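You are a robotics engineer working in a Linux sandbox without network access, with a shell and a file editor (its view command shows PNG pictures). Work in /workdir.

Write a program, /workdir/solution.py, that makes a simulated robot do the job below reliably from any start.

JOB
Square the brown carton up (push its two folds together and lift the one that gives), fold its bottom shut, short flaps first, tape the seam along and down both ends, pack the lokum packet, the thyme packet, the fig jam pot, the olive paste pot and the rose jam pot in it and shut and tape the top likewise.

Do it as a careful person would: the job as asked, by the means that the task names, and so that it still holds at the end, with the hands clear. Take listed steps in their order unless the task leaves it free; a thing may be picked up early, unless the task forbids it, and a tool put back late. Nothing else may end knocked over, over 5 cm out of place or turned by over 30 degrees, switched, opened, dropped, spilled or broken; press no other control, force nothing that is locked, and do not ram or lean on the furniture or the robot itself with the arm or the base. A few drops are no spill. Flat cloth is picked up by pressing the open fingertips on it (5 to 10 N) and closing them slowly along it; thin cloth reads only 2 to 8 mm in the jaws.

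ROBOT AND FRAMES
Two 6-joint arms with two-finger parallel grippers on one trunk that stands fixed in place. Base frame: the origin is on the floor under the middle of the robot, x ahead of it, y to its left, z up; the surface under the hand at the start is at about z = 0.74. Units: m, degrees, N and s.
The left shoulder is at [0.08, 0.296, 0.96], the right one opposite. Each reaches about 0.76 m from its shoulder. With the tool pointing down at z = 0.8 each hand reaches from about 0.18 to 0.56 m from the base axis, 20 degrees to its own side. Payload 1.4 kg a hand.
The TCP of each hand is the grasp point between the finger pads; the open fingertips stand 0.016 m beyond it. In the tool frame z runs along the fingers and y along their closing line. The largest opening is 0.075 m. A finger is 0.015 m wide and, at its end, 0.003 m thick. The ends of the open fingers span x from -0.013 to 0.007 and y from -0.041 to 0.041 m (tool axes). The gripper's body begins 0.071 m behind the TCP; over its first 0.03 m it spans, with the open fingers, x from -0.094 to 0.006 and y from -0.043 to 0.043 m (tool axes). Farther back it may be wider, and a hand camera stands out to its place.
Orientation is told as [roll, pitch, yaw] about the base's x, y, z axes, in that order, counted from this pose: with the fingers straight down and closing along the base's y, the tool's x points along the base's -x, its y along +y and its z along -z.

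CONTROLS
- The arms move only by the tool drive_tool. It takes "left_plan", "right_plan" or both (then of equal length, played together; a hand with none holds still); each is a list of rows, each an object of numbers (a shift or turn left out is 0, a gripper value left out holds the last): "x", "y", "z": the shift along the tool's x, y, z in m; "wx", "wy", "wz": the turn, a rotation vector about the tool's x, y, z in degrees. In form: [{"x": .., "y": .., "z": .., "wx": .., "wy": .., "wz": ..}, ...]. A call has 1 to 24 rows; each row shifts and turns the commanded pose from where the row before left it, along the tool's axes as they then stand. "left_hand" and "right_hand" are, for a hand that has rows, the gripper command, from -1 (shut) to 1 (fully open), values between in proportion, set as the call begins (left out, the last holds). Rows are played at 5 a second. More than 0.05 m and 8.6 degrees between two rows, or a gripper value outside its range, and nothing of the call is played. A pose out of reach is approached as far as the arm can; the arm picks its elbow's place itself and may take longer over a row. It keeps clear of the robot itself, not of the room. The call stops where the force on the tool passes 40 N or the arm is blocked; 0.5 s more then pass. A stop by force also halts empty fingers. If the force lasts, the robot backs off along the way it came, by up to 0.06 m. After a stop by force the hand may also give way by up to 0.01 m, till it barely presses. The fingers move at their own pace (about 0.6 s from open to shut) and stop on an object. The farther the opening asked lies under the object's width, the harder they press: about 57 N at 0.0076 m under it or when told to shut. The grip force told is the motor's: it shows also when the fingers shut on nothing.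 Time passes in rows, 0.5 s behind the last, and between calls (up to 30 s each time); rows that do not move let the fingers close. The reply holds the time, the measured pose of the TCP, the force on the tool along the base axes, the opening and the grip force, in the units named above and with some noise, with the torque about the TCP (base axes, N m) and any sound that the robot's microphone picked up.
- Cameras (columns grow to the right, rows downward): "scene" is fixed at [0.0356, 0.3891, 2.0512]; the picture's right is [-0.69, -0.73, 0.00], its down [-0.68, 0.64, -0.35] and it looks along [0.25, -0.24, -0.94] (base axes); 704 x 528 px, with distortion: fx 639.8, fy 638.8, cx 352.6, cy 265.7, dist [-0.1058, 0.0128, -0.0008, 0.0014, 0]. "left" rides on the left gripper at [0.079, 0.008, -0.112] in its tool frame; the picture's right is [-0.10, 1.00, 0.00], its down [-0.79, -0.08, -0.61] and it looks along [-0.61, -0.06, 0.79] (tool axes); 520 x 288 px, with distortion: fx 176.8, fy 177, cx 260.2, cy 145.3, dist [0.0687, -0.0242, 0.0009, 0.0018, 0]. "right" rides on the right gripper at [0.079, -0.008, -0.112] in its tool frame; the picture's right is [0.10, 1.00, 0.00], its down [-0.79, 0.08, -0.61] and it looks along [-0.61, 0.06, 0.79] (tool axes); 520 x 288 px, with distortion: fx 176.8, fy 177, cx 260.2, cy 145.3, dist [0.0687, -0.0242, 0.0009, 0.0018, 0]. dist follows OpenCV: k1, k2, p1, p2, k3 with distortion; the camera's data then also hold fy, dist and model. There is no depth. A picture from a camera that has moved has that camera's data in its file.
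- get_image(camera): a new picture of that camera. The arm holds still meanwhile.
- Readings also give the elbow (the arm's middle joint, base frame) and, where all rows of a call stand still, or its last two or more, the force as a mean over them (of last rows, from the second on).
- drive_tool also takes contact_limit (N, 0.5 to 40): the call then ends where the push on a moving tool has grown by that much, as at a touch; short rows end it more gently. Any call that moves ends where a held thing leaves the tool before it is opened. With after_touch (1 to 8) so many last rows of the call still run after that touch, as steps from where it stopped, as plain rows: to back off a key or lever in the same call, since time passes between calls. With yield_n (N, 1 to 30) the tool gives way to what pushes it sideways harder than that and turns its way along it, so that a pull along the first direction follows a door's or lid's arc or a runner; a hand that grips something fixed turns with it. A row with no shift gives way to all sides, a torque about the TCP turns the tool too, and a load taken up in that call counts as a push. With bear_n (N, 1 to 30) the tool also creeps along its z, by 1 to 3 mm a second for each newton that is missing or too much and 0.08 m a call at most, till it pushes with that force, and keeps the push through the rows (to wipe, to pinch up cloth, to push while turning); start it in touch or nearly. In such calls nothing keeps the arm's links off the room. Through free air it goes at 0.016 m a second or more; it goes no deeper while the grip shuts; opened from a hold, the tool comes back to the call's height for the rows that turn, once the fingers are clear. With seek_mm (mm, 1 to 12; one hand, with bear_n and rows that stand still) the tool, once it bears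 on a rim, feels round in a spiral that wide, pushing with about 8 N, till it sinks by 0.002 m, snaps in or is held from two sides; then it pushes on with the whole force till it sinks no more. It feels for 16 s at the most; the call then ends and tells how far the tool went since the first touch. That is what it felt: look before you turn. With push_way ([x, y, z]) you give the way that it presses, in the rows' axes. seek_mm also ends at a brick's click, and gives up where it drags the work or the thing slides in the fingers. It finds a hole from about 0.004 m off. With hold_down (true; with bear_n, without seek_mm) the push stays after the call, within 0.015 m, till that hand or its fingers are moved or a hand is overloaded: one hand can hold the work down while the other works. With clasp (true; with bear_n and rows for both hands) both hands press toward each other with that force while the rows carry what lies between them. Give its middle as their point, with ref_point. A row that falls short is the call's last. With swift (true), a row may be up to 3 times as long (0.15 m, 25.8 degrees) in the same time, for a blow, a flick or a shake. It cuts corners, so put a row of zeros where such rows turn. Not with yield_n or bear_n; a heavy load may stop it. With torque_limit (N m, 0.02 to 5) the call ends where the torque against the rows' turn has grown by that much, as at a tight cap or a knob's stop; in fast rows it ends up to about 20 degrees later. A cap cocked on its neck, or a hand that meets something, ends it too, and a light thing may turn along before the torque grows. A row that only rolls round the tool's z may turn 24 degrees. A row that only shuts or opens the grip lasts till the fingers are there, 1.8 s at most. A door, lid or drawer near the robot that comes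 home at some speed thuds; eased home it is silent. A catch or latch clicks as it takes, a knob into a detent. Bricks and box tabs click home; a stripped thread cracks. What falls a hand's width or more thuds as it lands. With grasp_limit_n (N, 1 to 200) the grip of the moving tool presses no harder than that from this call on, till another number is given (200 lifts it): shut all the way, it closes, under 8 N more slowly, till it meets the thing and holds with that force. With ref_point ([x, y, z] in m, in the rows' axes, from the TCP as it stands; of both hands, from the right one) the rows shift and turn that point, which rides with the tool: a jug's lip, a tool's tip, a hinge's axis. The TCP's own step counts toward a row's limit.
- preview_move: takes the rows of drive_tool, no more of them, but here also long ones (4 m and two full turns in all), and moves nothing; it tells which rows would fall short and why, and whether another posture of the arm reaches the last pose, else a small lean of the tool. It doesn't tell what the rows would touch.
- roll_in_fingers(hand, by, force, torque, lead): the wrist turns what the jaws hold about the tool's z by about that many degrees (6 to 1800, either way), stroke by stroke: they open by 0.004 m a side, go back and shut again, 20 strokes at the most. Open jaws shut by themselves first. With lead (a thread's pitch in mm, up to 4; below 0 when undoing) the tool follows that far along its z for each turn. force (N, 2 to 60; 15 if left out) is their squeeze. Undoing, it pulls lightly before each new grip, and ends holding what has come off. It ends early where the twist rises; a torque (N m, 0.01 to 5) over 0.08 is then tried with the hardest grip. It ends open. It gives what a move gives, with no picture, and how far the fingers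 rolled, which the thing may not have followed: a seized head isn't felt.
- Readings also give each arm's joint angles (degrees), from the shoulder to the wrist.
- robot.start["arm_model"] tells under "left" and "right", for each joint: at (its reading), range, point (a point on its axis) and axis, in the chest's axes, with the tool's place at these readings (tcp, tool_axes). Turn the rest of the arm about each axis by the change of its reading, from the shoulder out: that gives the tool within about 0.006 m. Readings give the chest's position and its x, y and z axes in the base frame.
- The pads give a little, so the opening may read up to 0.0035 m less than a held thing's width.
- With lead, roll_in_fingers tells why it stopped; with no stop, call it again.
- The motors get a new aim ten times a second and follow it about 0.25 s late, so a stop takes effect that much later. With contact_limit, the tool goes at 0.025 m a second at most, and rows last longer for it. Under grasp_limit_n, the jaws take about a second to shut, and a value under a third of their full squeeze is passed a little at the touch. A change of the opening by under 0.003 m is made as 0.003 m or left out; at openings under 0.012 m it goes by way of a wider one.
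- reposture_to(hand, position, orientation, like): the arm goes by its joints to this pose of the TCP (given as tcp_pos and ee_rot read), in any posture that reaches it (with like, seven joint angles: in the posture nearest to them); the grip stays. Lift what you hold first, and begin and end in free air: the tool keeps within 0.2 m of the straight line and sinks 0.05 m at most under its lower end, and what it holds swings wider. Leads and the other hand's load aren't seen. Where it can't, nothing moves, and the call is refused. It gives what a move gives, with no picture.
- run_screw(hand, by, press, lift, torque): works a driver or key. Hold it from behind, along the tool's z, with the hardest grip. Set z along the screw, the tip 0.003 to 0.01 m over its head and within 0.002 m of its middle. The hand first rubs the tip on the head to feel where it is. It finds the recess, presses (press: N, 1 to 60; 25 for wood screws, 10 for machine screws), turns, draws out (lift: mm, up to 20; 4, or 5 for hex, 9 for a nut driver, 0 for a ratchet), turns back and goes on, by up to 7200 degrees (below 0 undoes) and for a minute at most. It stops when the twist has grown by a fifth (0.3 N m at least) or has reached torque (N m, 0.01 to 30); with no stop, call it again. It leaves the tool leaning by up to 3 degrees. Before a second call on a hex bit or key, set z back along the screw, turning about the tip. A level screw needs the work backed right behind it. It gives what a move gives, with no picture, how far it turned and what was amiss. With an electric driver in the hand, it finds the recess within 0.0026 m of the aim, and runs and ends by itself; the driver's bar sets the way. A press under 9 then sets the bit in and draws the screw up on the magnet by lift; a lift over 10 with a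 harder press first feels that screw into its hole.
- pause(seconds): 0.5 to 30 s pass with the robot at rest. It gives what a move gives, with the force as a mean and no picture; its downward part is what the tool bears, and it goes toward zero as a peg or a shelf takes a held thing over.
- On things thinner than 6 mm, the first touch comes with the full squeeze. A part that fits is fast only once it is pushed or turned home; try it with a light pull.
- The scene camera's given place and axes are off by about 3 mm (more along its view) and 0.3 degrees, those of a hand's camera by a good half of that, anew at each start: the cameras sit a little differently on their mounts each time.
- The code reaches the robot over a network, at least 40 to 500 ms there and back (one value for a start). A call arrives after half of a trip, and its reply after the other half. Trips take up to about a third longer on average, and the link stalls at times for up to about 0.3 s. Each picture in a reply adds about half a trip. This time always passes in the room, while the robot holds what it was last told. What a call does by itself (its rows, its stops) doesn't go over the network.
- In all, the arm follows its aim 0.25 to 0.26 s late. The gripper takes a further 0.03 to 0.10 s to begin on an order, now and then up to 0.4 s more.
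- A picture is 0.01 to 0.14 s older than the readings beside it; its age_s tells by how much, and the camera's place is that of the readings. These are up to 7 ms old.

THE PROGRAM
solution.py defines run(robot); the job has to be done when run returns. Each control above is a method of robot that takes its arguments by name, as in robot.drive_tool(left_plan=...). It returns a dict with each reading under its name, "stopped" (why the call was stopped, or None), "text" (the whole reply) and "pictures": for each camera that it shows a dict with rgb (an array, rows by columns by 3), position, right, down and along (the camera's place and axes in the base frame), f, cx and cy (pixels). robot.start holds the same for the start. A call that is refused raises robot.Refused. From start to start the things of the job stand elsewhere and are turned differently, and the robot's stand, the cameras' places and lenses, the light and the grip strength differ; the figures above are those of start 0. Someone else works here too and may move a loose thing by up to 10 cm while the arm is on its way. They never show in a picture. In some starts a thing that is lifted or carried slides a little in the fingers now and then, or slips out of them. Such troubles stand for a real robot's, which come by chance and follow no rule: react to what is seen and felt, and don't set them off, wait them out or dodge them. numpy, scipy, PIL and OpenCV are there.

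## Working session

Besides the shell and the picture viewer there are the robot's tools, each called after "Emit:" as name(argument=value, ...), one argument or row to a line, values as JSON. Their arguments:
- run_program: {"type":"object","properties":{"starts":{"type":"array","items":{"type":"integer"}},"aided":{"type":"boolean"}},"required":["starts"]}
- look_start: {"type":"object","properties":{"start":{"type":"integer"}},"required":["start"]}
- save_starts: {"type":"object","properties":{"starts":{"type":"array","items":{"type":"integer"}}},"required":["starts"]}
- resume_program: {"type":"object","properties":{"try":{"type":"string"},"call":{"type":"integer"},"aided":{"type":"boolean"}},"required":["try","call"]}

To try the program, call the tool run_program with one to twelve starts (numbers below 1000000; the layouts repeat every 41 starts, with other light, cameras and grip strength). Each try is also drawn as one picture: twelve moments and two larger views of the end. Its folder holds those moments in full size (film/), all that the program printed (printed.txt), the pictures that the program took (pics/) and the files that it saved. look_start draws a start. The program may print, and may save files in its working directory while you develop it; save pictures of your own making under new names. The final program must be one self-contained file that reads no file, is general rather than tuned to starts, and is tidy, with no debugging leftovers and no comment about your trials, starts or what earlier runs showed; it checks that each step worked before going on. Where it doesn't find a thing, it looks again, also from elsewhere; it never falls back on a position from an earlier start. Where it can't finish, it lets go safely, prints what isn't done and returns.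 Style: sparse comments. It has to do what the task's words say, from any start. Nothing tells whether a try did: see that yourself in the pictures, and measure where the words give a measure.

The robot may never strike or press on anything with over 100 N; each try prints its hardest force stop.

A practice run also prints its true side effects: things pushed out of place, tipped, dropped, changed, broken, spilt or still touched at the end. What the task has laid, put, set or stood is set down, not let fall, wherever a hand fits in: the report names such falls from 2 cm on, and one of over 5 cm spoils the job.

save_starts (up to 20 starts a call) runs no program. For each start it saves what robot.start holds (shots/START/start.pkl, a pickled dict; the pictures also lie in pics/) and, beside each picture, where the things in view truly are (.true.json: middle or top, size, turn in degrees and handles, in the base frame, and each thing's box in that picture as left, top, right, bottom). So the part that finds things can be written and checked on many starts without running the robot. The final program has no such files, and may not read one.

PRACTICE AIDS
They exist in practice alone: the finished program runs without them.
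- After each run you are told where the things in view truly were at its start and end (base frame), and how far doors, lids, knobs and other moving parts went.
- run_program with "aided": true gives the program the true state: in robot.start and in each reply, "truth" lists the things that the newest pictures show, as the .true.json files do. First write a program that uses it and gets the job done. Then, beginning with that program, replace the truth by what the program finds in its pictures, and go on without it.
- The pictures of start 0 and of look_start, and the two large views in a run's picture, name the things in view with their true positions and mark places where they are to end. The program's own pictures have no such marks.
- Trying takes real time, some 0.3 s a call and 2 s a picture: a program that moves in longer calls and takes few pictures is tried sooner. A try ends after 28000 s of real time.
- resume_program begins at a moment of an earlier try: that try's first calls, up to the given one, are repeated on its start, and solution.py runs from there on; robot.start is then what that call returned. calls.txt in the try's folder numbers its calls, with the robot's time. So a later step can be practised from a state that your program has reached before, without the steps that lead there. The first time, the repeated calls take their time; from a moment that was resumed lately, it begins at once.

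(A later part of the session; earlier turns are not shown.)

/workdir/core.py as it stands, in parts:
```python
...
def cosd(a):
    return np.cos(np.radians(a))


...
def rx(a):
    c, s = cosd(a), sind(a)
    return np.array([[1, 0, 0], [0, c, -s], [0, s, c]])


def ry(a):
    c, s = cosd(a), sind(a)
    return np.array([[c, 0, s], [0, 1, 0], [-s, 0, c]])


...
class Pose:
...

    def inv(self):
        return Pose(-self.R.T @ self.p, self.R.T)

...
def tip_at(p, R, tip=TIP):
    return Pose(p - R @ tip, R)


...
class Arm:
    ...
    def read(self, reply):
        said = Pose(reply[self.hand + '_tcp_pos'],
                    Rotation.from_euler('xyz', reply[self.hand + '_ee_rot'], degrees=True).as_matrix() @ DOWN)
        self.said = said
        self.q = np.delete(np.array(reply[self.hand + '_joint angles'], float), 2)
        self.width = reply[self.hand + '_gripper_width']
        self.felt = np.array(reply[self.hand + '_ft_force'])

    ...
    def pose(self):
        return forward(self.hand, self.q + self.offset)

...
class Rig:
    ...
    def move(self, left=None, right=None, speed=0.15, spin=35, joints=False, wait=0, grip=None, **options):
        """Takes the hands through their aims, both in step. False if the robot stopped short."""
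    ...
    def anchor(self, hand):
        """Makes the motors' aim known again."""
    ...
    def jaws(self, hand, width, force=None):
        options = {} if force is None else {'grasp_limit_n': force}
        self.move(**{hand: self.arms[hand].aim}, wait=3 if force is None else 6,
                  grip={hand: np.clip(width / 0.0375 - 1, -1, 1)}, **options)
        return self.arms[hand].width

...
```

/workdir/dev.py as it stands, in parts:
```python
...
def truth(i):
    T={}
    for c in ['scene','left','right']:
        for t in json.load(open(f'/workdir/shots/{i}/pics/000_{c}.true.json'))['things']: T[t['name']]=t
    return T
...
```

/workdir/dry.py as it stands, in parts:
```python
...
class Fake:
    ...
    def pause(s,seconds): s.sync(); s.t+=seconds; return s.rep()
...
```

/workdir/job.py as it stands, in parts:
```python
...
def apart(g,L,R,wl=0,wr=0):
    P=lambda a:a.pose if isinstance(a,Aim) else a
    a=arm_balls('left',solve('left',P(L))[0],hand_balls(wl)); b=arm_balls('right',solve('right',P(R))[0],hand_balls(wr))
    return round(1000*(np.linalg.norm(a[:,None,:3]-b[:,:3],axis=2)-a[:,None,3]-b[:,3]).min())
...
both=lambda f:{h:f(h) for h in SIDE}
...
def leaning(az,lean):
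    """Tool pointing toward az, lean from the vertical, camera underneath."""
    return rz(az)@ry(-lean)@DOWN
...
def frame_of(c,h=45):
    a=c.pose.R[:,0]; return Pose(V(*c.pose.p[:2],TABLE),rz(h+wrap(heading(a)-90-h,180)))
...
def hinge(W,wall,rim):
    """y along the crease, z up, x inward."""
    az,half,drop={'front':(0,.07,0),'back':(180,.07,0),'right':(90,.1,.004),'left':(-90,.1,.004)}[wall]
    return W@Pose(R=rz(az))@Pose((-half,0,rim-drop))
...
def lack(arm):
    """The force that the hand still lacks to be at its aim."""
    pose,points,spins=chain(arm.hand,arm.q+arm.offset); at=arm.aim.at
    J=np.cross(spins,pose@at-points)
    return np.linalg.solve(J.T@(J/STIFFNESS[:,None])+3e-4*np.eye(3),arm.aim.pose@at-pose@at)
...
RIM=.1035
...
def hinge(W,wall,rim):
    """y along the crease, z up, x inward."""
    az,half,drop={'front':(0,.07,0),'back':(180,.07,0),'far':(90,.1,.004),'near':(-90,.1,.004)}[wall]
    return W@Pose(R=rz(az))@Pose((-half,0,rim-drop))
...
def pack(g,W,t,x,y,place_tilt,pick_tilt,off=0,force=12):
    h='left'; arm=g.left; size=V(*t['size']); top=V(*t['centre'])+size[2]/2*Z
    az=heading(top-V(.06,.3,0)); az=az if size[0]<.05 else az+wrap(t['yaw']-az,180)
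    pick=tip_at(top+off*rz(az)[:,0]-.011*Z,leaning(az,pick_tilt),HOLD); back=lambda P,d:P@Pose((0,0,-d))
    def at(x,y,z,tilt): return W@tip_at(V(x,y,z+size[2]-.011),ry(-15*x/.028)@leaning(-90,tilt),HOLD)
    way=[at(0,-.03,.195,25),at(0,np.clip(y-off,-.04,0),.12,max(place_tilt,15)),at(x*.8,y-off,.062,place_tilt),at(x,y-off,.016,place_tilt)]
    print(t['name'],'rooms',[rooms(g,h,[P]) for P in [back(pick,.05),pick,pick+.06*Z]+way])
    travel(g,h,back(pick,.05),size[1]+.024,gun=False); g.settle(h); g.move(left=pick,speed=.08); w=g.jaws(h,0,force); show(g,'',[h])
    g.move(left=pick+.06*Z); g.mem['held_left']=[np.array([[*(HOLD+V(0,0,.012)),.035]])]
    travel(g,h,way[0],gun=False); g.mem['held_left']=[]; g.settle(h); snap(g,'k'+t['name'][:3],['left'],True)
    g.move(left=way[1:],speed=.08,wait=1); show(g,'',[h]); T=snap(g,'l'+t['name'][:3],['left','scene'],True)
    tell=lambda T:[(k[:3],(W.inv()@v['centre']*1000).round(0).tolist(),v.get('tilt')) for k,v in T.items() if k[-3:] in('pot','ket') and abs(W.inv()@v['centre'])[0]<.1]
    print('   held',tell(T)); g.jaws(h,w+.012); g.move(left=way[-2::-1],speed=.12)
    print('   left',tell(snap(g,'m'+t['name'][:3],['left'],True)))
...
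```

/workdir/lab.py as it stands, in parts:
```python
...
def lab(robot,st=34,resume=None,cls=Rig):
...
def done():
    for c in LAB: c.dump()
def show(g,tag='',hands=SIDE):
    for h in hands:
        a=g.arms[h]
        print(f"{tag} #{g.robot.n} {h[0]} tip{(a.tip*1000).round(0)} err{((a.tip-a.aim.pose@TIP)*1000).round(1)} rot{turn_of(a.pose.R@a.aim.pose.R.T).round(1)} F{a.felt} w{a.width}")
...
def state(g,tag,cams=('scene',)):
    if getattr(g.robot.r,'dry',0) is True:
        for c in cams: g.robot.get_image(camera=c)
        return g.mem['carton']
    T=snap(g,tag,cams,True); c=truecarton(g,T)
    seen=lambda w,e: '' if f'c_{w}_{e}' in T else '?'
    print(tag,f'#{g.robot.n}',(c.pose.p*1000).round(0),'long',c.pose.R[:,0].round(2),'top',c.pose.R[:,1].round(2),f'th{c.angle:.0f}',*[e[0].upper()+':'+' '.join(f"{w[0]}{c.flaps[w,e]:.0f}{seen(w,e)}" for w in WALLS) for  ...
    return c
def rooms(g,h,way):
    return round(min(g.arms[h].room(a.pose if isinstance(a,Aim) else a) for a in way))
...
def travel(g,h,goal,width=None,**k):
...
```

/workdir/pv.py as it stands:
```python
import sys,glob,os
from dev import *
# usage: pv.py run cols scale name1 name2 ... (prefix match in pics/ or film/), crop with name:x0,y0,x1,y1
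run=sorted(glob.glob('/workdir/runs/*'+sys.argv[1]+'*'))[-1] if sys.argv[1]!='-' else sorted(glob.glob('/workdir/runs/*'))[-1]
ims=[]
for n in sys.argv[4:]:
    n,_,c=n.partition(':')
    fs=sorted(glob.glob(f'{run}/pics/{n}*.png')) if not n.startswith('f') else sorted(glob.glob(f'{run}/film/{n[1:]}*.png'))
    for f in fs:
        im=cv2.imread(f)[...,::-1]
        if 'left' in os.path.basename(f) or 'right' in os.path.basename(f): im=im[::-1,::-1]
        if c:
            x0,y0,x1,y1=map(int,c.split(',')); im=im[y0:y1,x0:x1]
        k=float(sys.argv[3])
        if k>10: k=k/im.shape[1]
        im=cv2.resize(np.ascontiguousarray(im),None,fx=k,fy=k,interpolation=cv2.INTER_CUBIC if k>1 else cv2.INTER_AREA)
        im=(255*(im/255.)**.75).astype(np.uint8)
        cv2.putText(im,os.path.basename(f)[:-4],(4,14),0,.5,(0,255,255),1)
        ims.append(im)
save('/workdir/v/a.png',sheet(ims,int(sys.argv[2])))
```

View /workdir/v/a.png

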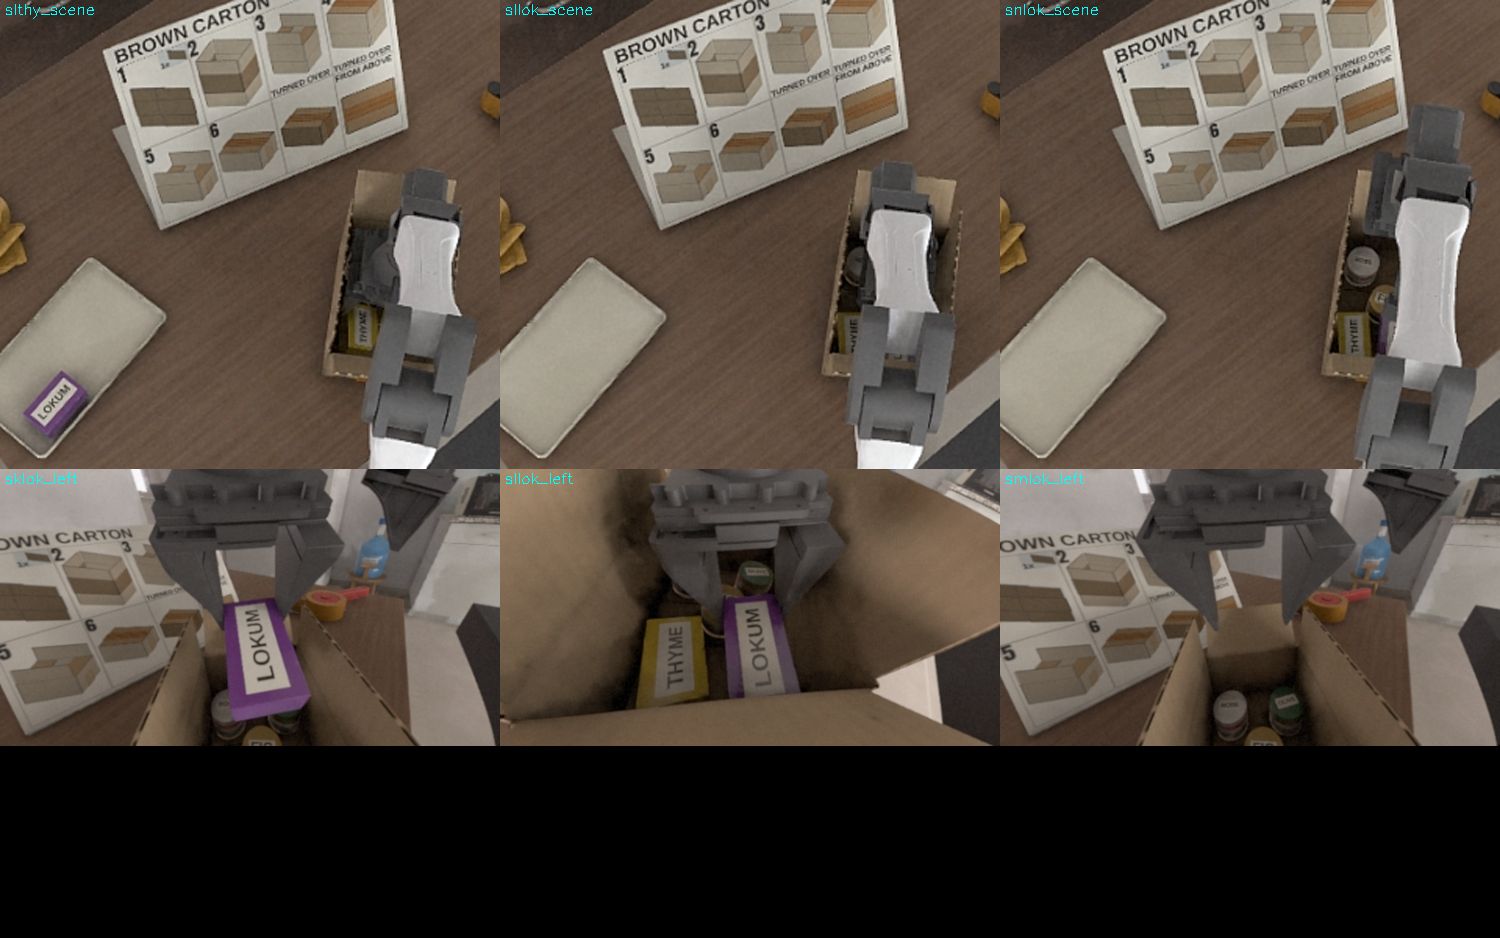

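```bash
cd /workdir
cat >> job.py <<'E'
class Push:
    def __init__(s,H,R,r=.06,way=1,along=lambda a:0,off=.008,scale=lambda a:a): s.H,s.R,s.r,s.way,s.along,s.off,s.scale=H,R,r,way,along,off,scale
    def aim(s,a,f=0,out=0):
        a=s.scale(a); b=max(a,0) if s.way>0 else a
        F=s.H@Pose(ry(a)@V(0,0,FLAP),ry(b)); R=s.R(a) if callable(s.R) else s.R
        return Aim(tip_at(F@V(-s.way*(s.off+out),s.along(a),s.r-FLAP),R),s.way*f*F.R[:,0])
class Brace:
    def __init__(s,H,pose,down=0): s.H,s.pose,s.down,s.way=H,pose,down,1
    def aim(s,a,f=0,out=0): return Aim(s.pose+-out*s.H.R[:,0],f*cosd(a)*s.H.R[:,0]-s.down*Z)
def sweep(g,pushes,angles,force,fmax,gain=.8):
    extra={h:np.zeros(3) for h in pushes}
    for a in angles:
        aims={h:p.aim(a,force(a)) for h,p in pushes.items()}; base={h:aims[h].force for h in aims}
        frames={h:p.H.R@ry(max(a,0)*(p.way>0)+a*(p.way<0)) if isinstance(p,Push) else p.H.R for h,p in pushes.items()}
        for h,aim in aims.items():
            aim.force=aim.force+frames[h]@extra[h]; aim.force*=min(1,fmax/(np.linalg.norm(aim.force)+1e-9))
        g.move(**aims,speed=.07)
        for h in pushes:
            arm=g.arms[h]; F=frames[h]; extra[h]=F.T@(arm.aim.force+gain*lack(arm)-base[h])
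            print(f' {a}{h[0]} e{(F.T@(arm.tip-arm.aim.pose@TIP)*1000).round(0)} f{(F.T@arm.aim.force).round(0)}',end='')
        print()
def top_shorts(g,W,a0):
    lean=lambda a:np.interp(a,(-20,40,100,145),(0,38,38,30))
    P=dict(left=Push(hinge(W,'near',RIM),lambda a:W.R@leaning(-90,lean(a)),r=.053,off=.009),
           right=Push(hinge(W,'far',RIM),lambda a:W.R@rx(lean(a))@leaning(55,0),r=.053,off=.009,scale=lambda a:min(a,115)))
    print('rooms',[rooms(g,h,[p.aim(a0,0,.015)]+[p.aim(a) for a in range(a0,150,15)]) for h,p in P.items()],[apart(g,*[p.aim(a) for p in P.values()]) for a in (30,60,90,145)])
    for h,p in P.items(): g.jaws(h,0); travel(g,h,p.aim(a0,0,.015),gun=False)
    g.move(**both(lambda h:P[h].aim(a0)),speed=.06)
    sweep(g,P,list(range(a0+12,135,18))+[142,150],lambda a:np.interp(a,(a0,a0+20,90),(0,3,4.5)),7); state(g,'q1'); g.robot.pause(seconds=12)
    g.move(**both(lambda h:[P[h].aim(a) for a in (130,110,90)]+[P[h].aim(65,0,.01),P[h].aim(65,0,.01).pose+.04*Z+.02*SIDE[h]*W.R[:,1]]),speed=.1)
    return state(g,'q2')
def top_longs(g,W):
    B=Push(hinge(W,'back',RIM),W.R@leaning(-130,48),r=.058,along=lambda a:.04)
    S=Brace(hinge(W,'front',RIM),W@tip_at(V(-.055,-.048,RIM-.002),leaning(-90,0)),2)
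    print('rooms',rooms(g,'left',[B.aim(a) for a in (0,45,90)]),rooms(g,'right',[S.pose,S.pose+.085*Z]),[apart(g,B.aim(a),S.pose,0,.04) for a in (0,30,60,88)])
    travel(g,'left',B.aim(0,0,.02),gun=False); travel(g,'right',S.pose+V(0,0,.085)-.015*W.R[:,0],.04,gun=False)
    g.move(right=[S.pose+V(0,0,.04)-.008*W.R[:,0],S.aim(0)],speed=.06); g.move(left=B.aim(0),speed=.05); show(g); state(g,'r0')
    force=lambda a:np.interp(a,(0,20,90),(0,5,7))
    sweep(g,dict(left=B,right=S),(6,14,24,36,50,65,78,88),force,11); state(g,'r1'); g.robot.pause(seconds=5)
    g.move(left=[B.aim(a) for a in (70,50)]+[B.aim(35,0,.015)],right=[S.pose]*3,speed=.1); g.move(right=S.pose+V(0,0,.085)-.012*W.R[:,0])
    c=state(g,'r2'); W=frame_of(c)
    F=Push(hinge(W,'front',RIM),W.R@leaning(10,42),r=.058)
    S=Brace(hinge(W,'back',RIM),W@tip_at(V(.078,0,RIM-.025),leaning(-135,55)))
    travel(g,'left',S.aim(0,0,.02),gun=False); g.jaws('right',0); travel(g,'right',F.aim(0,0,.02),gun=False)
    g.move(left=S.aim(0),right=F.aim(0),speed=.05)
    sweep(g,dict(left=S,right=F),(6,14,24,36,50,65,78,88),force,11); state(g,'r3'); g.robot.pause(seconds=5)
    g.move(right=[F.aim(a) for a in (70,50)]+[F.aim(35,0,.015)],left=[S.pose]*2+[S.aim(0,0,.02)],speed=.1)
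    return state(g,'r4')
E
cat > solution.py <<'E'
import sys
sys.path.insert(0,'/workdir')
from job import *
import dev
def run(robot):
    g=lab(robot,resume=('052',313)); c=g.mem['carton']; W=frame_of(c); T=dev.truth(34)
    for n,a in (('thyme packet',(.028,.043,3,15,.018)),('lokum packet',(-.028,.04,3,5,.02)),('fig jam pot',(0,-.036,15,28)),('rose jam pot',(.028,-.075,30,32)),('olive paste pot',(-.028,-.075,30,30))):
        pack(g,W,T[n],*a); W=frame_of(state(g,'n'+n[:3]))
    c=top_shorts(g,W,-39)
    top_longs(g,frame_of(c))
    done()
E
sed -i "s/    print('   held',tell(T)); g.jaws/    g.jaws/; s/w=g.jaws(h,0,force); show(g,'',\[h\])/w=g.jaws(h,0,force)/" job.py
time python dry.py | grep -v '^ *#' | grep -v '^ -\?[0-9]*[lr] e'
```

```text
thyme packet rooms [8, 10, 5, 16, 21, 19, 21]
   left []
lokum packet rooms [12, 14, 11, 17, 21, 18, 20]
   left []
fig jam pot rooms [20, 16, 13, 15, 11, 16, 19]
   left []
rose jam pot rooms [21, 15, 13, 15, 26, 23, 25]
   left []
olive paste pot rooms [21, 17, 14, 15, 26, 23, 25]
   left []
rooms [29, 2] [94, 72, 49, 49]
   TIGHT right call 412 0.5 [ 18.  49.  49.  88.  55. -82.]
rooms 28 21 [77, 48, 28, 16]Traceback (most recent call last):
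  File "/workdir/dry.py", line 36, in <module>
    import runpy; f=Fake(); runpy.run_path('/workdir/solution.py')['run'](f); print('dry time',f.t)
                            ~~~~~~~~~~~~~~~~~~~~~~~~~~~~~~~~~~~~~~~~~~~~~^^^
  File "/workdir/solution.py", line 10, in run
    top_longs(g,frame_of(c))
    ~~~~~~~~~^^^^^^^^^^^^^^^
  File "/workdir/job.py", line 469, in top_longs
    travel(g,'left',B.aim(0,0,.02),gun=False); travel(g,'right',S.pose+V(0,0,.085)-.015*W.R[:,0],.04,gun=False)
                                                                ~~~~~~~~~~~~~~~~~~^~~~~~~~~~~~~~
TypeError: unsupported operand type(s) for -: 'Pose' and 'float'

real	0m2.181s
user	0m1.662s
sys	0m0.195s
```

```bash
cd /workdir; python - <<'E'
s=open('core.py').read()
s=s.replace("""    def inv(self):""","""    def __sub__(self, shift):
        return Pose(self.p - shift, self.R)

    def inv(self):""")
open('core.py','w').write(s)
s=open('job.py').read()
s=s.replace("W.R@rx(lean(a))@leaning(55,0)","W.R@ry(-12)@rx(lean(a))@leaning(55,0)").replace("W.R@leaning(-130,48),r=.058","W.R@leaning(-135,58),r=.058")
open('job.py','w').write(s)
E
python dry.py | grep -v '^ *#' | grep -v '^ -\?[0-9]*[lr] e' | tail -8
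```

```text
   left []
rose jam pot rooms [21, 15, 13, 15, 26, 23, 25]
   left []
olive paste pot rooms [21, 17, 14, 15, 26, 23, 25]
   left []
rooms [29, 19] [94, 71, 48, 49]
rooms 30 21 [78, 49, 32, 28]
dry time 217.69999999999996
```

Emit:
resume_program(
  try="052_start34",
  call=313,
  aided=true,
)

```text
start 34: the program ran to its end; ended at 819 s after 137 calls; force stops 0; side effects: w carton back is still touched; picture: runs/053_start34/film.png
truly, at the start (base frame, m): brown carton middle [0.444, -0.048, 0.742], turned -100.0 degrees; lokum packet middle [0.545, 0.395, 0.759], turned -77.0 degrees; brown carton inside top [0.4, -0.04, 0.813], turned -100.0 degrees; thyme packet middle [0.571, 0.278, 0.761], turned -77.0 degrees; fig jam pot middle [0.614, 0.441, 0.765], turned -77.0 degrees; olive paste pot middle [0.632, 0.363, 0.765], turned -77.0 degrees; rose jam pot middle [0.649, 0.285, 0.765], turned -77.0 degrees; brown carton left bottom flap middle [0.368, -0.004, 0.748], turned to 0.0 degrees (shut 90.0, open 0.0); brown carton front bottom flap middle [0.359, -0.033, 0.742], turned to 0.0 degrees (shut 90.0, open 0.0); brown carton back bottom flap middle [0.334, -0.171, 0.751], turned to 0.0 degrees (shut 90.0, open 0.0); brown carton left wall middle [0.449, -0.019, 0.748], turned to 2.0 degrees (shut 90.0, open 0.0); brown carton back wall middle [0.419, -0.186, 0.751], turned to 178.0 degrees (shut 90.0, open 0.0); brown carton left top flap middle [0.53, -0.033, 0.748], turned to 0.0 degrees (shut 90.0, open 0.0); brown carton front top flap middle [0.529, -0.063, 0.742], turned to 0.0 degrees (shut 90.0, open 0.0); brown carton back top flap middle [0.504, -0.201, 0.751], turned to 0.0 degrees (shut 90.0,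 open 0.0)
truly, at the end (base frame, m): brown carton middle [0.332, -0.096, 0.792], turned 134.0 degrees; fig jam pot middle [0.399, -0.058, 0.767], turned -149.0 degrees; olive paste pot middle [0.644, 0.351, 0.765], turned -93.0 degrees; rose jam pot middle [0.454, -0.061, 0.769], turned -123.0 degrees; brown carton front top flap middle [0.333, -0.095, 0.879], turned to 1.4 degrees (shut 90.0, open 0.0); brown carton back wall middle [0.432, 0.008, 0.792], turned to 92.4 degrees (shut 90.0, open 0.0); brown carton back top flap middle [0.412, -0.011, 0.866], turned to 50.7 degrees (shut 90.0, open 0.0); brown carton back bottom flap middle [0.406, -0.017, 0.742], turned to 90.1 degrees (shut 90.0, open 0.0); brown carton right top flap middle [0.337, 0.005, 0.84], turned to 88.5 degrees (shut 90.0, open 0.0); brown carton left top flap middle [0.427, -0.093, 0.842], turned to 85.0 degrees (shut 90.0, open 0.0); brown carton right wall middle [0.312, 0.03, 0.792], turned to 87.6 degrees (shut 90.0, open 0.0); brown carton left bottom flap middle [0.427, -0.093, 0.745], turned to 89.7 degrees (shut 90.0, open 0.0); brown carton left wall middle [0.453, -0.118, 0.792], turned to 87.6 degrees (shut 90.0, open 0.0); brown carton front bottom flap middle [0.358, -0.071, 0.742], turned to 90.1 degrees (shut 90.0, open 0.0); carton leaflet middle [0.714, -0.11, 0.873], turned -104.0 degrees; cream gift tray middle [0.598, 0.34, 0.746], turned -77.0 degrees
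truly, parts that move: brown carton left bottom flap turns from 90 (shut) to 0 (open) degrees: 0 at the start, 0 to 92.3 on the way, 89.7 at the end; brown carton front bottom flap turns from 90 (shut) to 0 (open) degrees: 0 at the start, 0 to 90.3 on the way, 90.1 at the end; brown carton back bottom flap turns from 90 (shut) to 0 (open) degrees: 0 at the start, 0 to 90.3 on the way, 90.1 at the end; brown carton left wall turns from 90 (shut) to 0 (open) degrees: 2 at the start, 2 to 87.6 on the way, 87.6 at the end; brown carton back wall turns from 90 (shut) to 0 (open) degrees: 178 at the start, 92.4 to 178 on the way, 92.4 at the end; brown carton left top flap turns from 90 (shut) to 0 (open) degrees: 0 at the start, -70.7 to 113.7 on the way, 85 at the end; brown carton front top flap turns from 90 (shut) to 0 (open) degrees: 0 at the start, 0 to 8.9 on the way, 1.4 at the end; brown carton back top flap turns from 90 (shut) to 0 (open) degrees: 0 at the start, 0 to 90.3 on the way, 50.7 at the end
0.  1.] 45r e[-4.  1. -5.] f[2. 0. 0.]
 63l e[-2. -1.  1.] f[4. 0. 1.] 63r e[-1.  1. -3.] f[ 3. -0.  1.]
 81l e[ 0. -0. -2.] f[5. 0. 1.] 81r e[ 1.  1. -3.] f[ 4. -0.  1.]
 99l e[ 8. -1. -5.] f[5. 0. 1.] 99r e[ 0.  1. -3.] f[ 3. -0.  1.]
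 117l e[ 9. -2. -4.] f[4. 1. 1.] 117r e[-2. -0.  5.] f[ 4. -1.  2.]
 142l e[ 1. -0. -2.] f[3. 1. 1.] 142r e[-1.  0.  3.] f[ 3. -0.  3.]
 150l e[-6. -1. -0.] f[3. 1. 2.] 150r e[-1.  1.  3.] f[ 3. -0.  3.]
q1 #411 [365. -50. 792.] long [-0.66  0.75  0.  ] top [-0. -0.  1.] th87 B:f90? r90 b90 l90 T:f0 r144 b-0 l113 
q2 #414 [365. -50. 793.] long [-0.66  0.75  0.  ] top [ 0. -0.  1.] th87 B:f90 r90 b90 l90 T:f0 r93 b-0 l68 
rooms 30 21 [78, 49, 32, 28]
 #419 l tip[446. -28. 896.] err[-3.7  1.5 -5.8] rot[ 0.7  1.  -0.2] F[ 8.7 -3.   0. ] w0.0
 #419 r tip[ 352. -124.  841.] err[-3.3 -1.8 -0.9] rot[-0.5  0.3  0.1] F[0.4 0.1 4. ] w0.0399
r0 #420 [365. -50. 792.] long [-0.66  0.75  0.  ] top [ 0. -0.  1.] th87 B:f90 r90 b90 l90 T:f0 r92 b-0 l90 
 6l e[ 1. -3. -6.] f[ 1.  0. -0.] 6r e[-1.  1. -1.] f[ 1. -0. -2.]
 14l e[ 2. -3. -5.] f[3. 0. 1.] 14r e[ 4.  1. -2.] f[ 3. -0. -2.]
 24l e[-2. -2. -6.] f[5. 0. 1.] 24r e[ 3.  0. -1.] f[ 4. -0. -1.]
 36l e[-2. -2. -5.] f[5. 0. 2.] 36r e[ 3.  0. -1.] f[ 3. -1. -0.]
 50l e[-0. -2. -3.] f[6. 1. 2.] 50r e[ 2. -0. -1.] f[ 2. -1.  1.]
 65l e[-1. -1. -3.] f[7. 1. 3.] 65r e[-0. -1. -1.] f[ 1. -1.  1.]
 78l e[11. -8. 13.] f[8. 2. 3.] 78r e[-1. -1. -1.] f[-0. -1.  1.]
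 88l e[ 5. -7. 12.] f[6. 1. 1.] 88r e[-2. -1. -1.] f[-1. -1.  2.]
r1 #429 [363. -53. 792.] long [-0.65  0.76 -0.  ] top [-0.  0.  1.] th87 B:f90 r90 b90 l90 T:f0 r90 b90 l91 
r2 #433 [362. -53. 792.] long [-0.65  0.76  0.  ] top [-0. -0.  1.] th87 B:f90 r90 b90 l90 T:f0 r90 b51 l85 
 6l e[ 3. -5. -7.] f[1. 0. 0.] 6r e[ 1. -1. -1.] f[ 1. -0. -0.]
 14l e[ 3. -5. -7.] f[ 3. -0.  1.] 14r e[-2. -1. -6.] f[2. 0. 1.]
 24l e[ 4. -5. -7.] f[ 4. -0.  2.] 24r e[-2. -0. -7.] f[3. 0. 2.]
 36l e[-4. -5. -7.] f[ 3. -0.  4.] 36r e[ -4.  -1. -13.] f[3. 0. 3.]
 50l e[-14.   1.  -5.] f[3. 0. 4.] 50r e[ -0.   1. -21.] f[4. 0. 4.]
 65l e[-22.   2.  -4.] f[ 4. -0.  5.] 65r e[  4.   1. -23.] f[4. 0. 6.]
 78l e[-26.   4.  -4.] f[ 5. -0.  6.] 78r e[  7.   1. -23.] f[4. 0. 8.]
 88l e[-27.   4.  -3.] f[ 7. -0.  7.] 88r e[  7.   1. -22.] f[ 5.  0. 10.]
r3 #447 [393. -37. 792.] long [-0.65  0.76 -0.  ] top [-0. -0.  1.] th88 B:f90 r90 b90 l90 T:f9 r88 b51 l85 
r4 #450 [382. -44. 792.] long [-0.69  0.72 -0.  ] top [0. 0. 1.] th88 B:f90 r90 b90 l90 T:f1 r88 b51 l85
```

```bash
cd /workdir; head -26 runs/053*/printed.txt | cut -c1-230; python pv.py 053 3 500 sr0:230,100,520,360 sr1:230,100,520,360 sr3:230,100,520,360 sloli_left smros_left snoli:100,100,520,420
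```

```text
thyme packet rooms [8, 10, 5, 16, 21, 19, 21]
 #323 l tip[371. -12. 770.] err[-0.6 -0.3  0.4] rot[-0.4  0.   0. ] F[ 0.9 -0.4  1.3] w0.0437
   left [('thy', [35.0, 55.0, 24.0], 0)]
nthy #329 [365. -50. 792.] long [-0.66  0.75 -0.  ] top [-0.  0.  1.] th87 B:f90 r90? b90? l92 T:f0 r-38 b-0 l-40 
lokum packet rooms [12, 14, 11, 17, 21, 18, 20]
 #339 l tip[330. -54. 764.] err[ 0.5  1.2 -1.1] rot[-0.1 -0.3  0.3] F[-1.9  0.   0. ] w0.0458
   left [('lok', [-30.0, 51.0, 22.0], 0), ('thy', [35.0, 55.0, 24.0], 0)]
nlok #345 [365. -50. 792.] long [-0.66  0.76 -0.  ] top [-0.  0.  1.] th87 B:f90? r90? b90 l92 T:f0 r-38 b-0 l-40 
fig jam pot rooms [20, 16, 13, 15, 11, 16, 19]
 #356 l tip[389. -81. 779.] err[-0.9 -1.2  0.4] rot[-0.1 -0.   0.1] F[ 0.2 -0.2  1.9] w0.0441
   left [('lok', [-30.0, 51.0, 22.0], 0), ('thy', [35.0, 55.0, 24.0], 0), ('fig', [2.0, -22.0, 28.0], 7)]
nfig #362 [365. -50. 792.] long [-0.66  0.76 -0.  ] top [-0.  0.  1.] th87 B:f90 r90? b90? l90 T:f0 r-38 b-0 l-40 
rose jam pot rooms [21, 15, 13, 15, 26, 23, 25]
 #372 l tip[440. -93. 784.] err[-0.7 -2.6  4.6] rot[-0.4  0.2 -0.3] F[-0.5  2.   1.7] w0.043
   left [('lok', [-30.0, 51.0, 22.0], 0), ('thy', [34.0, 55.0, 24.0], 0), ('fig', [2.0, -22.0, 28.0], 7), ('ros', [41.0, -62.0, 29.0], 0)]
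nros #378 [365. -50. 792.] long [-0.66  0.76 -0.  ] top [-0.  0.  1.] th87 B:f90 r90? b90? l90 T:f0 r-38 b-0 l-40 
olive paste pot rooms [21, 17, 14, 15, 26, 23, 25]
 #388 l tip[ 392. -127.  781.] err[-3.1  3.3  1. ] rot[0.6 0.2 0.4] F[ 0.3 -0.3  1.7] w0.0
   left [('lok', [-30.0, 51.0, 22.0], 0), ('thy', [34.0, 55.0, 24.0], 0), ('fig', [2.0, -22.0, 28.0], 7), ('ros', [41.0, -62.0, 29.0], 0)]
noli #394 [365. -50. 792.] long [-0.66  0.76 -0.  ] top [-0.  0.  1.] th87 B:f90? r90? b90 l90 T:f0 r-38 b-0 l-40 
rooms [29, 19] [94, 71, 48, 49]
 -27l e[-3.  3.  0.] f[2. 0. 0.] -27r e[-2. -3.  4.] f[2. 0. 0.]
 -9l e[11.  1. -2.] f[ 3. -0. -0.] -9r e[ 8. -1.  2.] f[ 3.  0. -1.]
 9l e[ 5. -1.  2.] f[ 2. -1.  1.] 9r e[ 6.  2. -2.] f[ 2.  0. -1.]
 27l e[ 1. -3.  5.] f[ 2. -0.  2.] 27r e[-1.  2. -3.] f[ 2.  0. -0.]
 45l e[-1. -2.  3.] f[ 3. -0.  1.] 45r e[-4.  1. -5.] f[2. 0. 0.]
```

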